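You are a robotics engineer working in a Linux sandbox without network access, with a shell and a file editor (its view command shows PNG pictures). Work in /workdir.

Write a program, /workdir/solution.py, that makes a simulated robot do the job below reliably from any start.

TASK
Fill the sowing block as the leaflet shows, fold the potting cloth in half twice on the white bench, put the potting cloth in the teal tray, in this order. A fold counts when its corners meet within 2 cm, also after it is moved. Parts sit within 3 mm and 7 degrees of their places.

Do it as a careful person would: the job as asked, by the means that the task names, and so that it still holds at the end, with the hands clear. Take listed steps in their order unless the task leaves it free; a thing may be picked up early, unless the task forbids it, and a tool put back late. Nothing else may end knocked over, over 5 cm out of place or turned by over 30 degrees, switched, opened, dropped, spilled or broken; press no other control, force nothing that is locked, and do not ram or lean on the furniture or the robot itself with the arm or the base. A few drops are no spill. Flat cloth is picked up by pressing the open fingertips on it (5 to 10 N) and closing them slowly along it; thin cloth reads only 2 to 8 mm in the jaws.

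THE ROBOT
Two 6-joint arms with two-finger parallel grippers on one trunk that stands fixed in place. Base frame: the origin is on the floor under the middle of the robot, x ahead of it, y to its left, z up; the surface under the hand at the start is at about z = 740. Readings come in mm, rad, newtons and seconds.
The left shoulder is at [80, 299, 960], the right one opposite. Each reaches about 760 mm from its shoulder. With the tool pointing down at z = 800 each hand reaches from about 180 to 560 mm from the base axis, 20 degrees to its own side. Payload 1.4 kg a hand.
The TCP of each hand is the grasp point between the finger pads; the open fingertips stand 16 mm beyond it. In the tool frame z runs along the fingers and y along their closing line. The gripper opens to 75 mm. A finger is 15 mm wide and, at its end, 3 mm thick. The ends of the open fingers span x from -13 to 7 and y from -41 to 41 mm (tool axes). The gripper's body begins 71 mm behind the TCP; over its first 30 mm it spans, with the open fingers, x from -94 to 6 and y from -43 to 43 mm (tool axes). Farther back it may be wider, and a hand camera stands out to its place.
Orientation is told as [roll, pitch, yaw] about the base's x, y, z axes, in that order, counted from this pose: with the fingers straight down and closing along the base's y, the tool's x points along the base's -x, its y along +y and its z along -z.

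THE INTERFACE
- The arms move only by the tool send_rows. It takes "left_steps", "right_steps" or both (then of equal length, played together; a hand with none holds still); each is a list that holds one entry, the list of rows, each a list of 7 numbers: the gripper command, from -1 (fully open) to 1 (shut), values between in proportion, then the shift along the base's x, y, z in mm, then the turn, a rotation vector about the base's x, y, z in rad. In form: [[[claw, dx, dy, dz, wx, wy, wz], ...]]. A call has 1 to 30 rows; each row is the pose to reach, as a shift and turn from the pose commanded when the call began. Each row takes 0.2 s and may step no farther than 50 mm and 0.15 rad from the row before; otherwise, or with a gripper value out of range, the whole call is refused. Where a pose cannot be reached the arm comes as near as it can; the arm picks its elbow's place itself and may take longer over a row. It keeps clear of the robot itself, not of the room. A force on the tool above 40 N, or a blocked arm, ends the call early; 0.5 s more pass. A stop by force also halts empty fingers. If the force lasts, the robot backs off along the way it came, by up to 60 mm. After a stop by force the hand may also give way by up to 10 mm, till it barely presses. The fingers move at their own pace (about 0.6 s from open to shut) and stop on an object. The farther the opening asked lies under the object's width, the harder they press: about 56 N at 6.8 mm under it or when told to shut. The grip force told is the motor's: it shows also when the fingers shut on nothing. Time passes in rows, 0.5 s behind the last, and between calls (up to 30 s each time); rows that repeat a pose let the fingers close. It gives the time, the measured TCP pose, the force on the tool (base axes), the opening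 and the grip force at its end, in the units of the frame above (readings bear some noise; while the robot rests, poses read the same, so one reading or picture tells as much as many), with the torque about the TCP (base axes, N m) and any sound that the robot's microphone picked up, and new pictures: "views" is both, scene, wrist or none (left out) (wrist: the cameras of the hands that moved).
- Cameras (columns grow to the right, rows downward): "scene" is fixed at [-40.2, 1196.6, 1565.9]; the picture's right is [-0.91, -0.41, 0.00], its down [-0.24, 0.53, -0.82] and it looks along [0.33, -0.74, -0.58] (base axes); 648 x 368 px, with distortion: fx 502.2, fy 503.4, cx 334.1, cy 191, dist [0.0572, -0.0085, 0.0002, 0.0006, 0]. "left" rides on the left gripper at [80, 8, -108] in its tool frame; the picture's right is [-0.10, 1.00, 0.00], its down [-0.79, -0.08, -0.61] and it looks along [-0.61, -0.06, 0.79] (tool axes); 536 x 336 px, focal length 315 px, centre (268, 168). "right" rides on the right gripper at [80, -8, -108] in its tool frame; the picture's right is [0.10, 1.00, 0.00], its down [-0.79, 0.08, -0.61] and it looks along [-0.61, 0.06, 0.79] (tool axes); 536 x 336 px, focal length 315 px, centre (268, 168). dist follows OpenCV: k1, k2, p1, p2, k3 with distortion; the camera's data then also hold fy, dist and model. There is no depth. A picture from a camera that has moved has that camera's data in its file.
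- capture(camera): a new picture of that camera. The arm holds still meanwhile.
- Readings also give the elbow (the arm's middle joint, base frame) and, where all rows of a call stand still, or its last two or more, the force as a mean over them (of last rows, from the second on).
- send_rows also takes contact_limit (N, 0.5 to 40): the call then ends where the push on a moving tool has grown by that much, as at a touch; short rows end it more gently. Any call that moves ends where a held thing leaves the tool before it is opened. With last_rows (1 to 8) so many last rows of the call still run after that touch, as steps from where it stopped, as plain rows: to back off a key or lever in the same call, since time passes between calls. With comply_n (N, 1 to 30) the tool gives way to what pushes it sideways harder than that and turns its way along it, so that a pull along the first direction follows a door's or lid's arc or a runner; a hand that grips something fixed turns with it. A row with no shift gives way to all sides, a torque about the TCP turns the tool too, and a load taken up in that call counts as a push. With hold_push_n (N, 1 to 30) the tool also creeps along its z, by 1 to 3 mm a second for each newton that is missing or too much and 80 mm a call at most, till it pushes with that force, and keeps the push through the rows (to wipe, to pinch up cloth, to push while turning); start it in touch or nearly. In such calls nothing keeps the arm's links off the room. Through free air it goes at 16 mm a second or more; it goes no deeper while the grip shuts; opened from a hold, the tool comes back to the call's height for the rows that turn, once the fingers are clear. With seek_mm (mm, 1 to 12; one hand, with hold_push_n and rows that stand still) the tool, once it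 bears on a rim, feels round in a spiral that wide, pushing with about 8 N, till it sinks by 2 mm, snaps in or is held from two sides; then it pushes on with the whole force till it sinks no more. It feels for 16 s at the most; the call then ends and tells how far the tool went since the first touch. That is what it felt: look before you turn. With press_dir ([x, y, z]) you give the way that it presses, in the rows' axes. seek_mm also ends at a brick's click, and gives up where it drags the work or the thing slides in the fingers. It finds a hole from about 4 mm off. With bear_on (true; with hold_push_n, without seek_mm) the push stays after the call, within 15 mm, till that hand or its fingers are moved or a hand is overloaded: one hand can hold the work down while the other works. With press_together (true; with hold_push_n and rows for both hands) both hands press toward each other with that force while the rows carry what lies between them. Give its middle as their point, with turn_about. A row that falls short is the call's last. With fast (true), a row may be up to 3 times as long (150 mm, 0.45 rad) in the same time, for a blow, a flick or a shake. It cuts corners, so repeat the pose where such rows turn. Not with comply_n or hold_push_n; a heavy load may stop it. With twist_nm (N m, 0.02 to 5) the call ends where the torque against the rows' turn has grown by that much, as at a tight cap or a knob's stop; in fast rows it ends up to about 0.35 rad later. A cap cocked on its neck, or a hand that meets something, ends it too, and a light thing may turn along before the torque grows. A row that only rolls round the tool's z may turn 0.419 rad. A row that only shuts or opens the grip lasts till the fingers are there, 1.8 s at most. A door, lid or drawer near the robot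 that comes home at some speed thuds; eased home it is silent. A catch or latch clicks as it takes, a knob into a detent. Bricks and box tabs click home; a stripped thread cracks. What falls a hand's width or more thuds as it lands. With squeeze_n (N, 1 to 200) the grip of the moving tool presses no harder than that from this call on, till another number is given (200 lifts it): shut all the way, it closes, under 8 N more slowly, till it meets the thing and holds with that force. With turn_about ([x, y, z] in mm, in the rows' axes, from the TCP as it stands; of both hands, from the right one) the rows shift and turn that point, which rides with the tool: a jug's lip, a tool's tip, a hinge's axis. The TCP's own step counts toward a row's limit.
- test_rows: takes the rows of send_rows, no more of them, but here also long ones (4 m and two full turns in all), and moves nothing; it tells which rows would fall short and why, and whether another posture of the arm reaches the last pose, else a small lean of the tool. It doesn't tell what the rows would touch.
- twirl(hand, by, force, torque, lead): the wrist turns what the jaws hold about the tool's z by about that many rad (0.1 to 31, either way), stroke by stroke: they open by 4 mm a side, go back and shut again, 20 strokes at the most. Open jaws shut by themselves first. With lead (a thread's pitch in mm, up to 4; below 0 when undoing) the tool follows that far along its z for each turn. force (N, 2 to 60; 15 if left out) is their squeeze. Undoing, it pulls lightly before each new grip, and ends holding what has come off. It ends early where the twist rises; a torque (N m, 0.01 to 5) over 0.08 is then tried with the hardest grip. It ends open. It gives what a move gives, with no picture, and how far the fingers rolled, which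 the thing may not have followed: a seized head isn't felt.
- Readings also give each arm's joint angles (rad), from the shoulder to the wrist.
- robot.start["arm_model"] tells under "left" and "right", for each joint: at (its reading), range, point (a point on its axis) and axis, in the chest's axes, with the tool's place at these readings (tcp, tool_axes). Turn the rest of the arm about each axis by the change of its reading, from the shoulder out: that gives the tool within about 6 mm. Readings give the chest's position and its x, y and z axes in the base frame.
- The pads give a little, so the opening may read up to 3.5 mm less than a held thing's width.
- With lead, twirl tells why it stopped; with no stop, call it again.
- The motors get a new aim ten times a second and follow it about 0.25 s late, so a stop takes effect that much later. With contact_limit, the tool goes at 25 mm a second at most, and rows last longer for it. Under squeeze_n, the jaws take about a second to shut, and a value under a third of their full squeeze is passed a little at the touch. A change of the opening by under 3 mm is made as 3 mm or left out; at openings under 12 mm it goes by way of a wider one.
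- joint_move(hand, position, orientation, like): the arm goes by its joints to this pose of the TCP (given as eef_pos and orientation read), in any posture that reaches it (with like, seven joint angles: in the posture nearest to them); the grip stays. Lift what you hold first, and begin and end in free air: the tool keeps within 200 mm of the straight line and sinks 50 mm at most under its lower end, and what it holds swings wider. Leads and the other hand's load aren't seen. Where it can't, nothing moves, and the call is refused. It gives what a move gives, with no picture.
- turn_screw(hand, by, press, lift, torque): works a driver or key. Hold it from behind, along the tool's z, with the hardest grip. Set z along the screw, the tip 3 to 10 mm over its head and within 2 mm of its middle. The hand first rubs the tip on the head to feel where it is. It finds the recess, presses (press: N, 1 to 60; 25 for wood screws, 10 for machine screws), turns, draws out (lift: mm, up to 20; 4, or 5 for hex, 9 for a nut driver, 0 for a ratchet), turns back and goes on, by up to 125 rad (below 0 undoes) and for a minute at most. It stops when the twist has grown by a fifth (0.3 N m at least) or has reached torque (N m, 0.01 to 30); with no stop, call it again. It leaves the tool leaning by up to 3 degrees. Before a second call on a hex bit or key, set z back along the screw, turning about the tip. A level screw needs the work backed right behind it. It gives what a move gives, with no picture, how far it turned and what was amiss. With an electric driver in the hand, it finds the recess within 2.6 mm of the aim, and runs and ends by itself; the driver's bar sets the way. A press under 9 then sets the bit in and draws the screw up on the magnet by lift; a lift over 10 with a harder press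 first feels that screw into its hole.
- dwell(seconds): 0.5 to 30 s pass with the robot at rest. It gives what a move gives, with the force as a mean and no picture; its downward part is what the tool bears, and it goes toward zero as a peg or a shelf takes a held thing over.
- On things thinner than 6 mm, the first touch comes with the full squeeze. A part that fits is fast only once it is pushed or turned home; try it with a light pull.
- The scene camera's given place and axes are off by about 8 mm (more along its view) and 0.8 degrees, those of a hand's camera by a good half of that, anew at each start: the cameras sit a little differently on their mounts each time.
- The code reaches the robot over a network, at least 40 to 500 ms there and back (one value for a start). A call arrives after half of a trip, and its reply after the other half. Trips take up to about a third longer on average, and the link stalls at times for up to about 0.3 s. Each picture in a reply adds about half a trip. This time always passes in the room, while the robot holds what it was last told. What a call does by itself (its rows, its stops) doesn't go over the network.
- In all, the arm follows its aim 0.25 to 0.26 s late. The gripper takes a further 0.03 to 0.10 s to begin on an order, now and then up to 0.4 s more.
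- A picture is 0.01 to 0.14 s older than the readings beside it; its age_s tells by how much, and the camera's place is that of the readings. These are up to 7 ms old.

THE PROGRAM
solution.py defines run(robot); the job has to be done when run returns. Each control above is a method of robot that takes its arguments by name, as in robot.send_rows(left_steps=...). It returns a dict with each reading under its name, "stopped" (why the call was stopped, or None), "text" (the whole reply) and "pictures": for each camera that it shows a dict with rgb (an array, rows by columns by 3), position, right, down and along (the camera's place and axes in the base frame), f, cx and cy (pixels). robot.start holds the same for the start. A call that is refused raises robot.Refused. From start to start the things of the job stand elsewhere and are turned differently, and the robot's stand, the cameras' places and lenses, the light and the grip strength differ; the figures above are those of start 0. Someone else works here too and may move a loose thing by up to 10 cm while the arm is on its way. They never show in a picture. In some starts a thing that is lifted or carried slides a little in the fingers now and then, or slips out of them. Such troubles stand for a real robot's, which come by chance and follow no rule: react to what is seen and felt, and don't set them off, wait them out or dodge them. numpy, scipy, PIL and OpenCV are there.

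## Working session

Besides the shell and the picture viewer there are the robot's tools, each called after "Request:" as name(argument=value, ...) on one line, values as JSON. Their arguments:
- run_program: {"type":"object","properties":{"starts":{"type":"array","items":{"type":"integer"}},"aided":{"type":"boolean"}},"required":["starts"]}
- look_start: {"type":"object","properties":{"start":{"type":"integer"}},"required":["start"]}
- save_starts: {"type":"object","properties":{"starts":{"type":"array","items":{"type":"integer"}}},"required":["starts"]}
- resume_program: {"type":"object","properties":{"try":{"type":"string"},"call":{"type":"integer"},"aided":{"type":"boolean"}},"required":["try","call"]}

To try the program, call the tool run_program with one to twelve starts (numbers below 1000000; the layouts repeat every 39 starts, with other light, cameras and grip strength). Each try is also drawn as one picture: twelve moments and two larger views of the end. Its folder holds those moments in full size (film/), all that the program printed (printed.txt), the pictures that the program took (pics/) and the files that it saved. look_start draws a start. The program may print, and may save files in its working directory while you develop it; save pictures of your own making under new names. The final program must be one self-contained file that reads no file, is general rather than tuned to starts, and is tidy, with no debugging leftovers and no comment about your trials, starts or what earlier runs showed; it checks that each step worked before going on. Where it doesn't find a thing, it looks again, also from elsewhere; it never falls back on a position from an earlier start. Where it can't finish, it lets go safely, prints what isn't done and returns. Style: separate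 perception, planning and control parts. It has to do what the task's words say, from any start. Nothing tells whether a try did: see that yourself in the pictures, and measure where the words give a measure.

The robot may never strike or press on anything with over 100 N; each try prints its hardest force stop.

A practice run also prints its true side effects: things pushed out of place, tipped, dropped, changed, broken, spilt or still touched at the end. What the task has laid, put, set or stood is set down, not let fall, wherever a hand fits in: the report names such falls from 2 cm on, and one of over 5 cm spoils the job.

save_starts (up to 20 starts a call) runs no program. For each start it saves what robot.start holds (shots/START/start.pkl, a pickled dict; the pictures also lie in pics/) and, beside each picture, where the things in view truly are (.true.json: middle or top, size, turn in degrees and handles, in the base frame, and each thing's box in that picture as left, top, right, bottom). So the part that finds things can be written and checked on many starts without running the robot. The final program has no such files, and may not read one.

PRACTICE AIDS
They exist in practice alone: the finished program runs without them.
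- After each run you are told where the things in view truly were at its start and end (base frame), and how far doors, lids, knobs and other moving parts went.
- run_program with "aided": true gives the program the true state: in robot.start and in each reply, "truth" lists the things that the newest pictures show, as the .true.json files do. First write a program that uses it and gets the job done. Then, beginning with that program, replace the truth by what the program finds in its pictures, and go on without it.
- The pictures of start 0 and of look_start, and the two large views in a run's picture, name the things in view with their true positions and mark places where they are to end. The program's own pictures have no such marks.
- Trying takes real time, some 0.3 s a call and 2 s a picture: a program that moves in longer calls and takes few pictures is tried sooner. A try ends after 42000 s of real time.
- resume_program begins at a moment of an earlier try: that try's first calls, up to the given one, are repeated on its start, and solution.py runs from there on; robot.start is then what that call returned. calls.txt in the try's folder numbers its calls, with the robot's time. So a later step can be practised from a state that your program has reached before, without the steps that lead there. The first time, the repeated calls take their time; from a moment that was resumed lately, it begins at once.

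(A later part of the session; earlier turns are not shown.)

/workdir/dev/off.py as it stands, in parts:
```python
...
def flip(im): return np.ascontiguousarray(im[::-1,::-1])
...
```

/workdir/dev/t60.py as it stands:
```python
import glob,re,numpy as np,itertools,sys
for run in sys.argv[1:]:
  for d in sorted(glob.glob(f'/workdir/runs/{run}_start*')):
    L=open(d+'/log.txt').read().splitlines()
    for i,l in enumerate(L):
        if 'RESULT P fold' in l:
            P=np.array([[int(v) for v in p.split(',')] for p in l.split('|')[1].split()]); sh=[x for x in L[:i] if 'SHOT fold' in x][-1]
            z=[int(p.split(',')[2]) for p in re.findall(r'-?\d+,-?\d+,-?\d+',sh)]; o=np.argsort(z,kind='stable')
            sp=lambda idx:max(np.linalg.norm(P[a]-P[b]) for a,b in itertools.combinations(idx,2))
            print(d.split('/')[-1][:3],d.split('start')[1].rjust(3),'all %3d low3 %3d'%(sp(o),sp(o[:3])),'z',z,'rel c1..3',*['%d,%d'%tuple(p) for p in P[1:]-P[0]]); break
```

```bash
cd /workdir; cat src/64_press.py src/76_watch.py src/78_fold.py; cat dev/ch.py
```

```text
class Press:
    """Fingertips that bear on cloth with a set force, from tool poses on it."""

    def __init__(self, body, tools, force):
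        self.body, self.force = body, force
        above = {arm: shifted(tool, 10 * UP) for arm, tool in tools.items()}
        body.follow_all({arm: [tool] for arm, tool in above.items()}, 18, rest=1)
        for arm, tool in above.items():
            body.settle(arm, tool, Hand.TIP * UP, 1.0, 4)
        body.follow_all({arm: [tool] for arm, tool in tools.items()}, 6, touching=True)
        self.joints = {arm: arm.wanted for arm in tools}
        self.bear(force, rest=2)

    def bear(self, force, gaps=None, rest=0):
        ways = {arm: np.linspace(arm.wanted, joints + arm.bearing(joints, force), 6)[1:] for arm, joints in self.joints.items()}
        self.body.play(ways, gaps, rest, touching=True)

    def slide(self, arm, tools, gap=None):
        """Take the cloth along through closely spaced tool poses."""
        way = arm.rig.joints_for(tools)
        way += self.joints[arm] - way[0]
        done = self.body.play({arm: way + arm.bearing(way, self.force)}, None if gap is None else {arm: gap}, rest=2, touching=True)
        self.joints[arm] = way[-1] if done else arm.joints
        return done

    def pinch(self):
        """Shut the fingers slowly. The cloth shifts in them as it buckles, which may end a call; then they go on."""
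        for _ in range(4):
            count = max(1, int(min(arm.opening for arm in self.joints) / 7))
            ways = {arm: np.tile(joints + arm.bearing(joints, self.force), (count, 1)) for arm, joints in self.joints.items()}
            if self.body.play(ways, dict.fromkeys(ways, 0.0), rest=3, touching=True, squeeze_n=200):
                break
            self.bear(self.force, {arm: arm.gap for arm in ways}, rest=1)

    def ease(self):
        self.bear(0.0)


class Watch:
    """Keeps track of the cloth, the tray and the bench's front edge with the right camera."""

    AREA = grid_of(np.arange(190, 760, 30), np.arange(-620, 200, 30), [BENCH])

    def __init__(self, workplace):
        self.workplace, self.body, self.arm = workplace, workplace.body, workplace.right
        self.edge, self.tray = TRUNK_HALF[0], None

    @property
    def site(self):
        return Site(self.edge, self.workplace.block, self.tray.frame @ pose_of((BENCH - Cloth.TOP) * UP))

    def chart(self, views, height=Cloth.TOP + 1):
        block = apply(self.workplace.block, Block.hull())
        return Chart([(view, self.workplace.usable(view) * view.free_of([block, *view.other])) for view in views], height)

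    def look_over(self, points, count, taken=()):
        workplace, arm = self.workplace, self.arm
        workplace.park(workplace.left)
        postures = workplace.lookouts[arm].covering(points, 0.0, count, [view.joints for view in taken], steep=1.0)
        return [workplace.look_from(arm, joints) for joints in shortest_tour(arm.joints, postures)]

    def search(self, name, find, points, views, needed):
        """Look till enough of an outline is seen: around where it was last, or else all over the bench."""
        for _ in range(4):
            views += self.look_over(points, 3, views)
            trace = find(views)
            say('  search',name,trace and (place_of(trace.frame)/[1,1,DEG],trace.seen,round(trace.misfit,1)))  # DEV
            if trace is not None and trace.seen >= needed:
                return trace
            points = self.AREA if trace is None else trace.points
        if trace is None or trace.seen < 0.5:
            raise Failure(f"the {name} was not found")
        return trace

    def find_tray(self, views=()):
        def find(views):
            chart = self.chart(views, Tray.RIM)
            return chart.find(chart.teal, Tray.OUTER, self.edge)

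        self.tray = self.search("teal tray", find, self.AREA if self.tray is None else self.tray.points, list(views), 0.7)

    def find_cloth(self, outline, frame):
        """The cloth, which is expected in this shape and near this frame."""
        def find(views):
            chart = self.chart(views)
            self.last=chart  # DEV
            return chart.find(chart.cloth, outline, self.edge, None if outline is Cloth.OPEN else heading(frame[:3, 0]))

        return self.search("potting cloth", find, apply(frame, outline.points * 1.15), [], 0.85)

    def survey(self):
        """Find the edge and the tray; gives the open cloth."""
        views = self.look_over(self.AREA, 4)
        views += self.look_over(self.AREA[(self.AREA[:, 0] < 380) & (self.AREA[:, 1] > -400)], 2, views)
        self.edge = self.chart(views).front_edge()
        self.find_tray(views)
        chart = self.chart(views)
        cloth = chart.find(chart.cloth, Cloth.OPEN, self.edge)
        return self.find_cloth(Cloth.OPEN, frame_at([450, 0], 0) if cloth is None else cloth.frame)

    def unmoved(self, arms, cloth):
        """Whether the hovering hands' cameras show the cloth where it was traced. Raised folds hide what is behind them."""
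        chart = self.chart([self.body.look(arm) for arm in arms])
        normals = cloth.outline.normals @ cloth.frame[:3, :3].T
        flat = np.arange(20) // 5 < {Cloth.OPEN: 4, Cloth.STRIP: 2, Cloth.PACKET: 1}[cloth.outline]
        inside, outside = cloth.points - 9 * normals, (cloth.points + 12 * normals)[flat]
        wrong = np.r_[chart.at(chart.bare, inside) > 0.5, chart.at(chart.cloth, outside) > 0.8]
        seen = chart.at(chart.seen, np.r_[inside, outside]) > 0.99
        say('  unmoved',np.flatnonzero(wrong&seen),seen.sum())  # DEV
        return (wrong & seen).sum() < max(3, 0.15 * seen.sum())


class Folding:
    """Folds the cloth twice and takes it to the tray."""

    HOLDING = 0.7
    OPTIONS={1:{},2:{}}  # DEV

    def __init__(self, workplace):
        self.workplace, self.body, self.watch = workplace, workplace.body, Watch(workplace)
        self.rigs = [arm.rig for arm in self.body.arms]
        self.cloth = None

    def hover(self, courses, gaps):
        """Bring the hands above the cloth, one after the other, and down to the second pose of their courses.

        Tells whether the cloth is still in its place.
        """
        for arm in self.body.arms:
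            if len(courses) > 1 or arm not in courses:
                self.workplace.park(arm)
        for (arm, course), gap in zip(courses.items(), gaps):
            self.body.travel(arm, arm.rig.joints_for(course[0]), gap)
        self.body.follow_all({arm: course[1:2] for arm, course in courses.items()}, 20, rest=1)
        if self.watch.unmoved(courses, self.cloth):
            return True
        self.rise(courses)
        return False

    def rise(self, arms):
        self.body.follow_all({arm: [shifted(arm.goal, max(CARRY_HEIGHT + 15 - arm.goal[2, 3], 1) * UP)] for arm in arms}, 15)

    def let_go(self, arms, gap=25.0):
        self.body.play({arm: arm.wanted[None] for arm in arms}, dict.fromkeys(arms, gap), rest=1, touching=True)
        self.body.follow_all({arm: leaving(arm.goal) for arm in arms}, 12)

    def slide(self, goal, leeway):
        """Take the cloth toward a place and yaw, as far as an arm can, and see where it has got to."""
        slide, strain = best_slide(self.watch.site, self.rigs, self.cloth, np.array(goal), np.array(leeway))
        say('slide',self.rigs.index(slide.rig),round(strain,1),slide.values/[1,1,DEG,1,1,DEG,DEG,DEG])  # DEV
        if strain > 2.5:
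            raise Failure("no hand can shift the cloth")
        arm, frame = self.body.arms[self.rigs.index(slide.rig)], self.cloth.frame
        ends = slide.tools(slide.values, np.array([0.0, 1.0]))
        tools = slide.tools(slide.values, np.linspace(0, 1, len(poses_between(*ends, 7, 0.06)) + 1))
        if self.hover({arm: shifted(tools[0], np.outer([110, 45], UP))}, [Hand.OPEN]):
            press = Press(self.body, {arm: tools[0]}, 6)
            press.slide(arm, tools)
            press.ease()
            self.rise([arm])
            frame = frame_at(slide.values, slide.values[2])
        self.cloth = self.watch.find_cloth(self.cloth.outline, frame)
        SHOT('slid')  # DEV

    def carry_out(self, fold, force):
        """Tells whether the hands got to take the cloth."""
        arms = self.body.arms

        def courses(stations):
            return dict(zip(arms, fold.tools(fold.values, stations)))

        if not self.hover(courses(fold.stations[:2]), fold.gaps):
            return False
        press = Press(self.body, {arm: course[0] for arm, course in courses(fold.stations[2:3]).items()}, force)
        press.pinch()
        press.ease()
        lift = fold.between(2, (12,))
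        self.body.follow_all(courses(lift[:1]), 8, touching=True, rest=1)
        SHOT('pinched')  # DEV
        if min(arm.gap for arm in arms) < self.HOLDING:
            self.let_go(arms)
            return False
        self.body.follow_all(courses(np.r_[lift[1:], fold.between(3, (22,))]), 45)
        SHOT('hang')  # DEV
        self.body.follow_all(courses(fold.between(4, (3, 3, 4, 12, 3))), 45)
        SHOT('laid')  # DEV
        self.let_go(arms)
        return True

    def fold(self, plan, goal, leeway, force, folded):
        """Slide the cloth to where it can be folded as planned, and fold it into the given outline."""
        for attempt in range(7):
            fold, strain = plan(self.watch.site, self.rigs, self.cloth)
            miss = place_of(self.cloth.frame) - goal
            say('plan',round(strain,1),np.round(fold.values/np.r_[1,1,[DEG]*11]).astype(int).tolist())  # DEV
            if strain > 1 + 0.2 * attempt or abs(wrap(miss[2])) > 13 * DEG:
                self.slide(goal, leeway)
            elif self.carry_out(fold, force):
                self.cloth = self.watch.find_cloth(folded, frame_at(fold.values, fold.values[2]) @ pose_of([folded.half[0] - 12, 0, 0]))
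                SHOT('fold')  # DEV
                return
            else:
                self.cloth = self.watch.find_cloth(self.cloth.outline, self.cloth.frame)
        raise Failure("the hands do not get hold of the cloth")

    def haul(self, haul):
        """Tells whether the hand got to take the packet."""
        arm, tools = self.workplace.right, haul.tools(haul.values)
        say('haul',haul.facing,haul.values/DEG)  # DEV
        if not self.hover({arm: tools[:2]}, [haul.GAP]):
            return False
        self.body.follow(arm, [shifted(tools[2], 5 * UP)], 10, rest=1)
        self.body.settle(arm, shifted(tools[2], 5 * UP), Hand.TIP * UP, 1.5, 2)
        self.body.follow(arm, tools[2:3], 5, touching=True)
        closing = np.array([nudged(tools[2], twist_between(*tools[2:4]) * share) for share in np.linspace(0.1, 1, 10)])
        self.body.play({arm: arm.rig.joints_for(closing)}, {arm: 0.0}, rest=2, touching=True)
        self.body.grip(arm, 0.0)
        SHOT('gripped')  # DEV
        if getattr(self,'trial',0): self.let_go([arm],40.); return True  # DEV
        self.body.follow(arm, tools[4:-2], 12)
        SHOT('in')  # DEV
        self.let_go([arm], 30.0)
        return True

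    def put_away(self):
        for _ in range(7):
            self.watch.find_tray()
            haul, place = best_haul(self.watch.site, self.workplace.right.rig, self.cloth)
            if haul is None:
                self.slide(place, [40, 40, 6 * DEG])
            elif self.haul(haul):
                self.cloth = self.watch.find_cloth(Cloth.PACKET, haul.frames[-1] @ pose_of([70, 0, 0]))
                SHOT('tray')  # DEV
                return
            else:
                self.cloth = self.watch.find_cloth(Cloth.PACKET, self.cloth.frame)
        raise Failure("the cloth does not get into the tray")

    def run(self):
        self.cloth = self.watch.survey()
        SHOT('start')  # DEV
        edge = self.watch.edge
        self.fold(lambda *a: first_fold(*a, **self.OPTIONS[1]), np.array([max(edge + 180, 460), -40, 0]), [15, 100, 8 * DEG], 12, Cloth.STRIP)
        self.fold(lambda *a: second_fold(*a, **self.OPTIONS[2]), np.array([max(edge + 175, 430), 0, -90 * DEG]), [30, 50, 6 * DEG], 15, Cloth.PACKET)
        self.put_away()
class Hybrid(Fold):
    """left hand clamps the tube across, right hand pinches the band"""
    def prepare(s,gap=30,bite=12,out=7,t0=14,end=40,dz=14):
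        s.gap,s.bite=gap,bite; s.facing=np.sign(s.offsets[0])
        # pitch, dz, outward lean of the tube hand
        s.stations=np.c_[s.stations,[[t0,0,out],[t0,0,out],[t0,0,out],[t0,dz,15],[t0+8,dz,15],[t0+8,dz,15],[t0+10,dz,15],[t0+15,dz,15],[end,dz*.5,15],[end,0,15]]]
    def tools(s,values,stations):
        courses=Fold.tools(s,values,stations); frames=s.frames(values,stations); sg=s.facing; pitch,dz,out=stations[:,8:].T
        axes=frames[...,:3,:3]@about(1,-pitch*DEG)@about(2,-sg*np.pi/2)@about(1,np.pi-out*DEG)@about(2,-sg*np.pi/2)
        tips=frames[...,:3,3]+frames[...,:3,1]*(s.offsets[0]+sg*stations[:,3])[:,None]+dz[:,None]*UP
        return [Hand.on_tips(tips,axes),courses[1]]
def hybrid_fold(site,rigs,strip,shifts=(-2,-1),inset=17,lean=36,**k):
    fold_side,open_side=apply(np.linalg.inv(strip.frame),strip.points)[[12,2],0]
    spots=apply(strip.frame,[[fold_side+k.get('bite',12),shifts[0],0],[open_side-inset,shifts[1],0]])
    fold=Hybrid(site,rigs,spots,np.array([-1,-1]),(k.get('gap',30),48),strip.frame[:3,1],Cloth.STRIP.half[::-1]); fold.prepare(**k)
    liked=np.r_[max(site.edge+30,320),strip.frame[1,3],np.array([0,24,24,24,24,0,0,0,0,lean,lean])*DEG]
    return fold,fold.plan(liked,np.r_[40,40,np.array([20,6,6,8,8,6,15,6,15,8,8])*DEG],3*DEG)-.8
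_carry=Folding.carry_out
def carry2(self,fold,force):
    if self.cloth.outline is Cloth.OPEN: return _carry(self,fold,force)
    arms=left,right=self.body.arms; body=self.body; courses=lambda st:dict(zip(arms,fold.tools(fold.values,st))); how=self.how
    if not self.hover(courses(fold.stations[:2]),fold.gaps): return False
    at={a:c[0] for a,c in courses(fold.stations[2:3]).items()}; out=fold.ridge[:3,1]*np.sign(fold.offsets[0])
    if isinstance(fold,Hybrid):
        p=Press(body,{left:at[left]},6); p.slide(left,np.array([shifted(at[left],-out*k*.8) for k in range(6)]),0.); p.pinch(); p.ease(); SHOT('gripped')
        body.follow(left,[shifted(at[left],8*UP)],8,touching=True)
        p=Press(body,{right:at[right]},force); p.pinch(); p.ease()
    elif how.get('first'):
        p=Press(body,{right:at[right]},force); p.pinch(); p.ease(); body.follow(right,[shifted(at[right],how['first']*UP)],8,touching=True); SHOT('gripped')
        p=Press(body,{left:at[left]},force); p.pinch(); p.ease()
    else:
        q=Press(body,{right:at[right]},force); d=how['roll']
        body.follow(left,[shifted(at[left],out*d+16*UP)],12,rest=1); body.settle(left,shifted(at[left],out*d+16*UP),Hand.TIP*UP,1.,3)
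        body.follow(left,[shifted(at[left],out*d*.3+9*UP),shifted(at[left],4*UP)],5,rest=1)
        p=Press.__new__(Press); p.body,p.force=body,force; body.follow(left,[at[left]],6,touching=True); p.joints={left:left.wanted,**q.joints}; p.bear(force,rest=2); SHOT('gripped'); p.pinch(); p.ease()
    lift=fold.between(2,(12,))
    if isinstance(fold,Hybrid): lift[:,9]=fold.stations[3,9]
    body.follow_all(courses(lift[:1]),8,touching=True,rest=1); SHOT('pinched')
    if min(a.gap for a in arms)<self.HOLDING: self.let_go(arms); raise Failure('missed')
    body.follow_all(courses(np.r_[lift[1:],fold.between(3,(22,))]),45); SHOT('hang')
    body.follow_all(courses(fold.between(4,(3,3,4,12,3))),45); SHOT('laid')
    self.let_go(arms); return True
Folding.carry_out=carry2
_second=second_fold
def second_fold(*a,hybrid=0,**k): return hybrid_fold(*a,**k) if hybrid else _second(*a,**k)
def vary(F,v):
    F.how=v.pop('h',{}); F.OPTIONS={1:v.pop('f',{}),2:v}; F.put_away=lambda:None
def _run(self):
    self.cloth=self.watch.survey(); SHOT('start'); edge=self.watch.edge
    self.fold(lambda *a:first_fold(*a,**self.OPTIONS[1]),np.array([max(edge+180,460),-40,0]),[15,100,8*DEG],12,Cloth.STRIP)
    self.fold(lambda *a:second_fold(*a,**self.OPTIONS[2]),np.array([max(edge+175,420),-30,-90*DEG]),[30,30,6*DEG],15,Cloth.PACKET)
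Folding.run=_run
def leaving(tool):
    back = tool @ pose_of(np.where(tool[...,0,0:1]<-.6,10,35)*-UP)
    return np.stack([back, shifted(back, 85 * UP+(back[...,0,3:4]<380)*np.array([45,0,0]))], -3)
```

```bash
cd /workdir; head -c 3500 toy/toy.py; echo; cat toy/MUJOCO_LOG.TXT | head -5; python3 -c "import mujoco; print(mujoco.__version__)"; nproc; free -g; head -c 1500 toy/o1.txt; echo; head -c 1500 toy/o2.txt; wc -l toy/*.py
```

```text
"""My own toy model of the cloth and two grippers (mm outside, m inside)."""
import os; os.environ['OMP_NUM_THREADS']='1'; os.environ['OPENBLAS_NUM_THREADS']='1'
import numpy as np, mujoco, time, cv2, pickle
from scipy.spatial.transform import Rotation as Ro
D=np.pi/180
mujoco.set_mju_user_warning(lambda m:None); import warnings; warnings.simplefilter('ignore')
def R(a,t): return Ro.from_rotvec(np.eye(3)[a]*t).as_matrix()
NX,NY=19,19
def rest():
    from scipy.interpolate import CubicSpline as C
    u,v=np.meshgrid(np.linspace(-1,1,NX),np.linspace(-1,1,NY),indexing='ij'); k=[-1,-.45,0,.45,1]; f=lambda y,t:C(k,y,bc_type='natural')(t)
    x=(1+u)/2*f([171,171.5,177,173,172],v)+(1-u)/2*f([-172,-165,-165,-162,-170.5],v); y=(1+v)/2*f([164,155,154,151,157],u)+(1-v)/2*f([-160,-163,-169,-167,-167],u)
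    return np.stack([x,y,0*u+1],-1).reshape(-1,3)
def tris(alt=0):
    T=[]
    for i in range(NX-1):
        for j in range(NY-1):
            a,b,c,d=i*NY+j,(i+1)*NY+j,(i+1)*NY+j+1,i*NY+j+1
            T+=[(a,b,d),(b,c,d)] if alt and (i+j)%2 else [(a,b,c),(a,c,d)]
    return np.array(T)
TIP=np.array([[6,0,16],[6,2.6,16],[-5.2,0,16],[-5.2,2.6,16],[-17.2,0,2.9],[6,7.2,-11.3],[-20,5,-11.3],[6,0,-11.3],[-27,0,-12]],float)-[0,0,16]
ROOT=np.array([[6,7.2,-11.3],[6,0,-11.3],[-27,0,-12],[6.4,23,-50],[6.4,24,-70],[6,0,-70],[-65,0,-70]],float)-[0,0,16]
S=lambda a:' '.join('%g'%v for v in np.ravel(a))
class Toy:
    def __init__(s,young=6e3,mass=.03,mu_c=.7,mu_b=.25,mu_p=1.2,dt=.002,alt=0,solver='CG',iters=600,mid='enable',patch=3,ref=.004,imp=".99 .999 .001",eimp=".9 .9 .001",cone="elliptic",ratio=5,damp=10,arm=0):
        s.T=tris(alt); s.P0=rest(); hands=acts=eq=''
        for h in 'LR':
            fing=''.join(f'<body><joint name="{h}f{k}" type="slide" axis="0 {sg} 0" damping="8" armature=".005"/><geom type="mesh" mesh="tip{k}" mass=".001" class="p"/><geom type="mesh" mesh="root{k}" mass=".001" class="p"/></body>' for k,sg in enumerate((1,-1)))
            js=list(f'<joint name="{h}{k}" type="{t}" axis="{a}" damping="{d}" armature="{m}"/>' for k,(t,a,d,m) in enumerate([('slide',a,12,.01) for a in('1 0 0','0 1 0','0 0 1')]+[('hinge',a,.1,.0001) for a in('0 0 1','0 -1 0','0 0 1','0 -1 0')]))
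            ine='<inertial pos="0 0 0" mass=".001" diaginertia="1e-6 1e-6 1e-6"/>'; hands+=f'<body name="{h}">{"".join(js[:4])}{ine}<body>{"".join(js[4:])}{ine}<body quat="0 0 1 0">{fing}</body></body></body>'
            acts+=''.join(f'<position joint="{h}{k}" kp="{500 if k<3 else 5}"/>' for k in range(7))+''.join(f'<position joint="{h}f{k}" kp="1000" forcerange="-3 3"/>' for k in range(2))
        bodies=''.join(f'<body name="v{i}" pos="{S(p/1e3)}">'+''.join(f'<joint type="slide" axis="{S(a)}"/>' for a in np.eye(3))+f'<geom size=".001" mass="{mass/NX/NY}" contype="4" conaffinity="0"/></body>' for i,p in enumerate(s.P0)); patches=''
        key=(s.T//NY).min(1)//patch*100+(s.T%NY).min(1)//patch
        for k in np.unique(key):
            v,e=np.unique(s.T[key==k],return_inverse=True)
            patches+=f'<flex name="p{k}" dim="2" radius=".001" body="{" ".join(f"v{i}" for i in v)}" element="{S(e)}"><contact contype="1" conaffinity="1" selfcollide="narrow" internal="false" condim="3" friction="{mu_c}" solref="{ref} 1" solimp="{imp}"/></flex>'
        xml=f'''<mujoco><size memory="200M"/><option timestep="{dt}" solver="{solver}" iterations="{iters}" tolerance="1e-7" integrator="implicitfast" jacobian="sparse" cone="{cone}" impratio="{ratio}" viscosity="0"><flag mid
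WARNING Fri Jan  1 16:49:53 2027: flex 'p0' is not rigid and has no equality constraints or passive forces
Element name 'p0', id 1, line 6

WARNING Fri Jan  1 16:49:53 2027: flex 'p1' is not rigid and has no equality constraints or passive forces
Element name 'p1', id 2, line 6
3.10.0
2
               total        used        free      shared  buff/cache   available
Mem:               3           0           3           0           0           3
Swap:              0           0           0
hang1 -59,-21,1 -25,-131,38 -18,-156,43 36,-6,1 top 210 [-2.   4.7] 13s/2.8
half -64,-18,1 -60,-100,40 -66,-118,45 49,-29,1 top 211 [-2.   3.7] 18s/3.5
closed 162: -19,35 -24,-11 -58,-30 101,6 -61,2,1 -65,-44,5 -100,-63,1 59,-27,1 top 103 [-2. -2.] 23s/4.6
closed -61,2,1 -65,-44,5 -100,-63,1 59,-27,1 top 103 [-2. -2.] 23s/4.6
laid 163: -19,35 -23,-10 -59,-31 101,6 -60,1,1 -65,-44,4 -100,-65,1 60,-28,1 top 101 [-2. -2.] 31s/6.6
packet 164: -19,35 -23,-10 -59,-31 101,6 -60,1,1 -64,-44,4 -100,-65,1 60,-28,1 top 101 [48. 48.] 35s/7.8
packet -60,1,1 -64,-44,4 -100,-65,1 60,-28,1 top 101 [48. 48.] 35s/7.8

hang1 -17,164,45 -11,-160,45 12,-167,49 20,157,50 top 217 [2.4 2.4] 12s/2.8
half -41,129,52 -50,-139,56 -8,-159,56 -11,148,56 top 217 [2.4 2.5] 16s/3.5
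closed 67: -17,-15 1,-8 18,-20 -2,43 -71,-17,58 -53,-11,50 -36,-22,47 -56,40,60 top 214 [2.3 2.3] 23s/4.6
closed -71,-17,58 -53,-11,50 -36,-22,47 -56,40,60 top 214 [2.3 2.3] 23s/4.6
laid 55: 8,-1 -5,-11 16,-15 -19,28 -30,-98,1 -43,-108,2 -23,-112,1 -57,-69,3 top 72 [2.1 2.2] 39s/6.6
packet 44: 6,3 -5,-11 16,-11 -16,19 -40,-81,1 -51,-95,2 -30,-95,1 -62,-65,8 top 74 [48. 48.] 48s/7.8
packet -40,-81,1 -51,-95,2 -30,-95,1 -62,-65,8 top 74 [48. 48.] 48s/7.8
    8 toy/a1.py
    9 toy/a2.py
    6 toy/a3.py
   15 toy/b1.py
    2 toy/cat.py
   26 toy/ops.py
   85 toy/toy.py
  151 total
```

```bash
cd /workdir; python3 dev/t60.py 041 042 043 045 046 | cut -c1-110
```

```text
041  13 all  20 low3  20 z [1, 7, 2, 1] rel c1..3 6,14 14,15 10,10
041 133 all  71 low3  25 z [9, 5, 1, 1] rel c1..3 36,-30 49,-52 43,-53
041  16 all  26 low3  26 z [1, 5, 2, 1] rel c1..3 10,-3 21,-13 18,-20
041 172 all  14 low3  14 z [1, 6, 4, 1] rel c1..3 6,5 11,10 9,8
041  55 all  44 low3  44 z [1, 7, 4, 2] rel c1..3 13,38 15,42 10,14
041  94 all  22 low3  22 z [1, 6, 3, 2] rel c1..3 6,12 11,20 7,10
042  11 all  18 low3  18 z [1, 6, 4, 2] rel c1..3 6,16 10,16 4,12
042  13 all  19 low3  19 z [1, 5, 1, 1] rel c1..3 9,12 13,15 10,12
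042 133 all  19 low3  19 z [1, 6, 2, 1] rel c1..3 9,10 12,15 10,15
042  16 all  33 low3  33 z [1, 6, 1, 1] rel c1..3 15,14 25,23 16,13
042 172 all  34 low3  34 z [1, 6, 1, 1] rel c1..3 8,18 18,30 11,18
042 211 all  22 low3  22 z [1, 7, 1, 1] rel c1..3 10,12 18,13 12,14
042 250 all  16 low3  16 z [1, 6, 4, 3] rel c1..3 5,9 8,6 3,16
042  55 all  23 low3  23 z [1, 4, 2, 1] rel c1..3 11,-2 18,8 10,21
042  94 all  33 low3  23 z [1, 6, 4, 2] rel c1..3 4,33 9,22 4,12
043  11 all   9 low3   9 z [1, 5, 2, 1] rel c1..3 5,3 9,3 7,7
043  12 all  23 low3  16 z [1, 6, 4, 2] rel c1..3 -13,-2 4,14 2,16
043  13 all  44 low3  44 z [1, 2, 1, 1] rel c1..3 37,7 44,7 22,10
043 133 all  21 low3  21 z [1, 7, 2, 1] rel c1..3 1,14 10,19 8,16
043  16 all  27 low3  27 z [1, 6, 2, 2] rel c1..3 8,17 17,21 12,19
043 172 all  27 low3  27 z [1, 4, 3, 1] rel c1..3 4,19 7,27 8,21
043 211 all  35 low3  35 z [1, 5, 1, 1] rel c1..3 9,8 17,12 -1,35
043 250 all  21 low3  13 z [1, 3, 1, 3] rel c1..3 13,1 12,7 -6,10
043   4 all  24 low3  24 z [1, 6, 3, 2] rel c1..3 1,24 11,22 8,16
043  55 all  18 low3  18 z [1, 5, 1, 3] rel c1..3 16,9 17,6 1,13
043   6 all  27 low3  27 z [1, 3, 1, 2] rel c1..3 2,-7 4,-8 1,19
043  94 all  19 low3  19 z [1, 6, 2, 1] rel c1..3 11,8 18,1 11,16
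045 172 all  25 low3  25 z [1, 4, 2, 2] rel c1..3 2,-4 6,-7 3,18
045 211 all  22 low3  22 z [1, 6, 4, 2] rel c1..3 4,14 12,19 3,12
045 250 all  19 low3  19 z [1, 5, 3, 2] rel c1..3 4,4 8,5 5,19
045  55 all  25 low3  25 z [1, 5, 2, 9] rel c1..3 7,24 13,21 6,6
046  11 all  37 low3  30 z [1, 7, 6, 1] rel c1..3 9,36 9,29 4,5
046  12 all  26 low3  26 z [1, 6, 3, 1] rel c1..3 4,13 18,19 17,20
046  13 all  11 low3  11 z [1, 6, 4, 2] rel c1..3 8,2 11,-1 6,1
046 133 all  95 low3  95 z [1, 3, 1, 1] rel c1..3 81,-29 91,-29 26,-11
046  16 all  38 low3  38 z [1, 2, 1, 1] rel c1..3 17,-30 27,-27 24,-2
046 172 all  25 low3  25 z [1, 7, 1, 1] rel c1..3 5,8 15,12 10,23
046 250 all  12 low3  12 z [1, 6, 4, 2] rel c1..3 3,0 11,6 4,7
046   4 all  15 low3  15 z [1, 7, 2, 1] rel c1..3 4,3 12,10 8,10
046   6 all  22 low3  22 z [1, 5, 1, 1] rel c1..3 10,1 18,7 11,20
046  94 all  48 low3  48 z [1, 3, 1, 1] rel c1..3 20,-33 30,-38 27,-14
```

```bash
cd /workdir
cat src/60_control.py; cat dev/t57.py dev/t58.py; cat dev/t53.py dev/t55.py
```

```text
# ======================================================================================================
# Control
# ======================================================================================================

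class Arm:
    """One arm's readings and commands. The command leads the wanted joints by the lag that friction causes.

    The load is a list of hulls in the tool frame.
    """

    FRICTION = np.array([1.5, 4.0, 2.0, 0.7, 1.0, 1.2]) / 1000
    STIFFNESS = np.array([80.0, 80.0, 80.0, 12.0, 12.0, 12.0]) * 1000

    def __init__(self, start, side):
        self.side, self.rig = side, Rig(start, side)
        self.kinematics = self.rig.kinematics
        self.touching = True
        self.read(start)
        self.take_stock()
        self.opening, self.load = self.gap, []

    def read(self, reply):
        self.joints = self.kinematics.inverse(read_pose(reply, self.side))
        self.gap = reply[self.side + "_finger_gap"]
        self.force = np.array(reply[self.side + "_contact_force"])
        if not self.touching:
            self.lag = self.command - self.joints

    def take_stock(self):
        """Go on from where the arm stands, as the robot does after a call that ended early."""
        self.command, self.lag, self.drift = self.joints, np.zeros(6), np.zeros(6)

    @property
    def pose(self):
        return self.rig.tool(self.joints)

    @property
    def balls(self):
        return arm_balls(self.kinematics, self.joints)

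    @property
    def wanted(self):
        return self.command - self.lag

    @property
    def goal(self):
        return self.rig.tool(self.wanted)

    def bearing(self, joints, force):
        """How far the soft joints must be led past their values for the fingertips to press down with a force."""
        def height(values):
            return apply(self.kinematics.forward(values), Hand.TIP * UP)[..., 2]

        return force * (height(joints)[..., None] - height(joints[..., None, :] + 1e-4 * np.eye(6))) / 1e-4 / self.STIFFNESS

    def rows(self, commands, gaps):
        origin = self.kinematics.forward(self.command)
        return [[float(np.clip(1 - 2 * gap / Hand.OPEN, -1, 1)), *map(float, twist_between(origin, pose))]
                for pose, gap in zip(self.kinematics.forward(commands), gaps)]


class Body:
    """Moves the arms and takes their pictures."""

    def __init__(self, robot):
        self.robot = robot
        self.left, self.right = self.arms = Arm(robot.start, "left"), Arm(robot.start, "right")

    def other(self, arm):
        return self.right if arm is self.left else self.left

    def read(self, reply):
        for arm in self.arms:
            arm.read(reply)
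        return reply

    @staticmethod
    def in_rows(ways):
        """The ways at one length, with joint values put in where a step is too long for a row."""
        count = max(len(way) for way in ways.values())
        full = np.array([np.r_[[arm.wanted], way, np.repeat(way[-1:], count - len(way), 0)] for arm, way in ways.items()])
        poses = np.array([arm.kinematics.forward(way) for arm, way in zip(ways, full)])
        steps = twist_between(poses[:, :-1].reshape(-1, 4, 4), poses[:, 1:].reshape(-1, 4, 4)).reshape(len(ways), count, 2, 3)
        parts = (np.linalg.norm(steps, axis=3) / [44, 0.135]).max((0, 2)).astype(int) + 1
        full = np.concatenate([np.linspace(full[:, k], full[:, k + 1], part + 1)[1:] for k, part in enumerate(parts)])
        return {arm: full[:, k] for k, arm in enumerate(ways)}, len(full)

    def play(self, ways, gaps=None, rest=0, touching=False, **options):
        """Lead arms through wanted joint values while their fingers go evenly to new gaps.

        Tells whether all rows ran. In free air the lag is measured anew at the end.
        """
        ways, count = self.in_rows(ways)
        tracks = {}
        for arm, way in ways.items():
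            way = np.r_[way, np.repeat(way[-1:], rest, 0)]
            ahead = way[np.minimum(np.arange(len(way)) + 1, len(way) - 1)] - np.r_[[arm.wanted], way[:-1]]
            lags = []
            for step in ahead:
                drift = np.where(np.abs(step) > 0.0004, np.sign(step), arm.drift)
                arm.lag, arm.drift = arm.lag + arm.FRICTION * (drift - arm.drift), drift
                lags.append(arm.lag)
            gap = (gaps or {}).get(arm, arm.opening)
            tracks[arm] = way + lags, np.interp(np.arange(1, len(way) + 1), [0, count], [arm.opening, gap])
        for first in range(0, count + rest, 30):
            part = {arm: (commands[first:first + 30], widths[first:first + 30]) for arm, (commands, widths) in tracks.items()}
            steps = {arm.side + "_steps": [arm.rows(*part[arm])] for arm in part}
            reply = self.robot.send_rows(views="none", **steps, **options)
            for arm, (commands, widths) in part.items():
                arm.command, arm.opening, arm.touching = commands[-1], widths[-1], touching
            self.read(reply)
            if reply["stopped"] or "out of reach" in reply["text"]:
                for arm in part:
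                    arm.take_stock()
                return False
        return True

    def allows(self, arm, poses):
        """Whether the robot finds these tool poses within its reach and clear of itself."""
        rows = arm.rows(arm.rig.joints_for(poses), [arm.opening] * len(poses))
        return "short" not in self.robot.test_rows(**{arm.side + "_steps": [rows]})["text"]

    def follow_all(self, courses, step=30.0, gaps=None, **options):
        """Move tools in straight lines through equally many poses each, in step with each other."""
        stops = np.array([[arm.goal, *poses] for arm, poses in courses.items()])
        lines = np.concatenate([poses_between(stops[:, k], stops[:, k + 1], step) for k in range(stops.shape[1] - 1)])
        return self.play({arm: arm.rig.joints_for(lines[:, k]) for k, arm in enumerate(courses)}, gaps, **options)

    def follow(self, arm, poses, step=30.0, **options):
        return self.follow_all({arm: poses}, step, **options)

    def travel(self, arm, joints, gap=None):
        """Go from one raised posture to another."""
        if np.abs(joints - arm.wanted).max() < 0.02 and gap in (None, arm.opening):
            return True
        way = high_way(arm.kinematics, arm.wanted, joints, arm.load, self.other(arm).balls)
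        return self.play({arm: way}, None if gap is None else {arm: gap}, rest=1)

    def settle(self, arm, pose, point, across=0.6, upright=2.0, tries=6):
        """Correct the arm till a point that rides with the tool is where the pose puts it; tells whether it is.

        Small level misses are left to the wrist, whose friction throws the tool off least.
        """
        for _ in range(tries):
            miss = apply(arm.pose, point) - apply(pose, point)
            say('   settle',miss,twist_between(pose,arm.pose)[3:]/DEG)  # DEV
            if np.hypot(*miss[:2]) < across and abs(miss[2]) < upright:
                return True
            steps = np.eye(6)[3:5] * 0.001
            slopes = (apply(arm.rig.tool(arm.joints + steps), point) - apply(arm.pose, point)).T
            turns = np.linalg.solve(slopes[:2], -0.85 * miss[:2])
            if abs(miss[2] + slopes[2] @ turns) < upright and np.abs(turns).max() < 25:
                self.play({arm: (arm.wanted + turns @ steps)[None]}, rest=1)
            else:
                self.follow(arm, [nudged(arm.pose, 0.8 * twist_between(arm.pose, pose))], 3.0, rest=1)
        return False

    def grip(self, arm, gap, force=200):
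        """Open or shut the fingers, and tell the gap that they reach."""
        self.play({arm: arm.wanted[None]}, {arm: gap}, rest=1, touching=True, squeeze_n=force)
        return arm.gap

    def look(self, arm):
        """A picture taken at rest."""
        for _ in range(3):
            before = arm.pose
            self.read(self.robot.dwell(seconds=0.5))
            if np.abs(twist_between(before, arm.pose) * [1, 1, 1, 150, 150, 150]).max() < 1.0:
                break
        other = [centre + radius * grid_of(*[[-1, 1]] * 3) for centre, radius in zip(*self.other(arm).balls)]
        return View(self.robot.capture(camera=arm.side)["pictures"][arm.side], arm.rig, arm.joints, arm.gap, arm.load, other)
import sys; args=sys.argv[1:]; exec(open('/workdir/dev/fake.py').read().split("if __name__")[0])
from solution import about,DEG,pose_of,Hand,apply,UP
n=16; l=LAY[n]; r=Fake(n); F=S.setup(r); W=F.workplace; F.watch.edge=160; t=l['tray']; F.watch.tray=S.Trace(S.Tray.OUTER,S.frame_at(t[:2],t[2]*S.DEG),np.zeros(20))
for n,V in S.V.items():
    v={**S.BASE,**V}; g=v['goal']; F.cloth=S.Trace(S.Cloth.STRIP,S.frame_at(g[:2],(g[2]-90)*DEG),np.zeros(20)); flip,st=S.flip_for(F,v); print(n,'%.1f'%st,flip.tell())
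"""dry run of the classic fold"""
import sys; args=sys.argv[1:]; exec(open('/workdir/dev/fake.py').read().split("if __name__")[0])
from solution import DEG
tr=lambda o,f:S.Trace(o,f,np.zeros(20)); S.Watch.find_cloth=lambda s,o,f:tr(o,f); S.Watch.unmoved=lambda *a:True; S.say=lambda *a: print(*a) if str(a[0]).startswith(('RESULT plan','RESULT rep','slide','STOP','plan')) else None
for n in map(int,args):
    l=LAY[n%39]; r=Fake(n); F=S.setup(r); S.SHOT=lambda t:None; c=l['C'].mean(0); t=l['tray']
    def survey(s): s.edge=max(160,l['edge']); s.tray=tr(S.Tray.OUTER,S.frame_at(t[:2],t[2]*DEG)); return tr(S.Cloth.OPEN,S.frame_at(c,0))
    S.Watch.survey=survey; S.corners=lambda F:S.apply(F.cloth.frame,[[84,y,0] for y in (lambda e:(e,-162,-162,e))(162 if F.body.right.pose[2,3]<800 and F.body.right.pose[0,3]<420 or F.body.right.gap>10 else 20)])
    S.vary(F,S.V[n]); F.run(); print(n,'done',round(r.t),'room',round(r.wr))
"""t53.py runs tag:cam... : wide crops of wrist pictures at SHOT tags; cam L/R = last picture of that camera before the shot"""
from common import *; import re,sys
ims=[]; tags=sys.argv[2:]; runs=sys.argv[1].split(','); runs=[r if '_' in r else runs[0].split('_')[0]+'_start'+r for r in runs]
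for run in runs:
    log=open(f'/workdir/runs/{run}/log.txt').read(); L=calls(run)
    for t in tags:
        tag,cam=t.split(':'); k=-1
        if tag[-1].isdigit(): tag,k=tag[:-1],int(tag[-1])-1
        m=[m for m in re.finditer(r'SHOT (\S+) (\d+) (.*) top',log) if m.group(1)==tag][k]; n=int(m.group(2)); side='left' if cam in'lL' else 'right'
        p=L[n+(1 if cam=='l' else 2)][2]['pictures'][side] if cam in'lr' else [x[2]['pictures'][side] for x in L[:n] if side in x[2].get('pictures',{})][-1]
        im=p['rgb'][::-1,::-1][126:].astype(float); im=(im*170/np.percentile(im,80)).clip(0,255).astype(np.uint8)
        ims.append(label(im.copy(),run.split('start')[1]+' '+t))
save('a.png',grid(ims,len(tags) if len(tags)>1 else 3))
"""t55.py RUN starts tags : zoomed scene crops at SHOT tags (tagN = Nth)"""
from common import *; import re,sys
ims=[]
for st in sys.argv[2].split(','):
    run=f'{sys.argv[1]}_start{st}'; log=open(f'/workdir/runs/{run}/log.txt').read(); L=calls(run)
    for tag in sys.argv[3:]:
        k=-1; t=tag
        if tag[-1].isdigit(): t,k=tag[:-1],int(tag[-1])-1
        ms=[m for m in re.finditer(r'SHOT (\S+) (\d+) (.*) top',log) if m.group(1)==t]
        if not ms or k>=len(ms): ims.append(np.zeros((5,5,3),np.uint8)); continue
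        n=int(ms[k].group(2)); r=L[n][2]; p=r['pictures']['scene']; T=[x for x in r['truth'] if x['name']=='potting cloth']
        c=np.array(T[0]['centre'] if T else [400,-100,760])-p['position']; u=p['cx']+p['f']*(c@p['right'])/(c@p['along']); v=p['cy']+p['f']*(c@p['down'])/(c@p['along'])
        im=cv2.getRectSubPix(p['rgb'],(110,90),(float(u),float(v))); ims.append(label(up(im,3),st+' '+tag))
save('a.png',grid(ims,len(sys.argv)-3))
```

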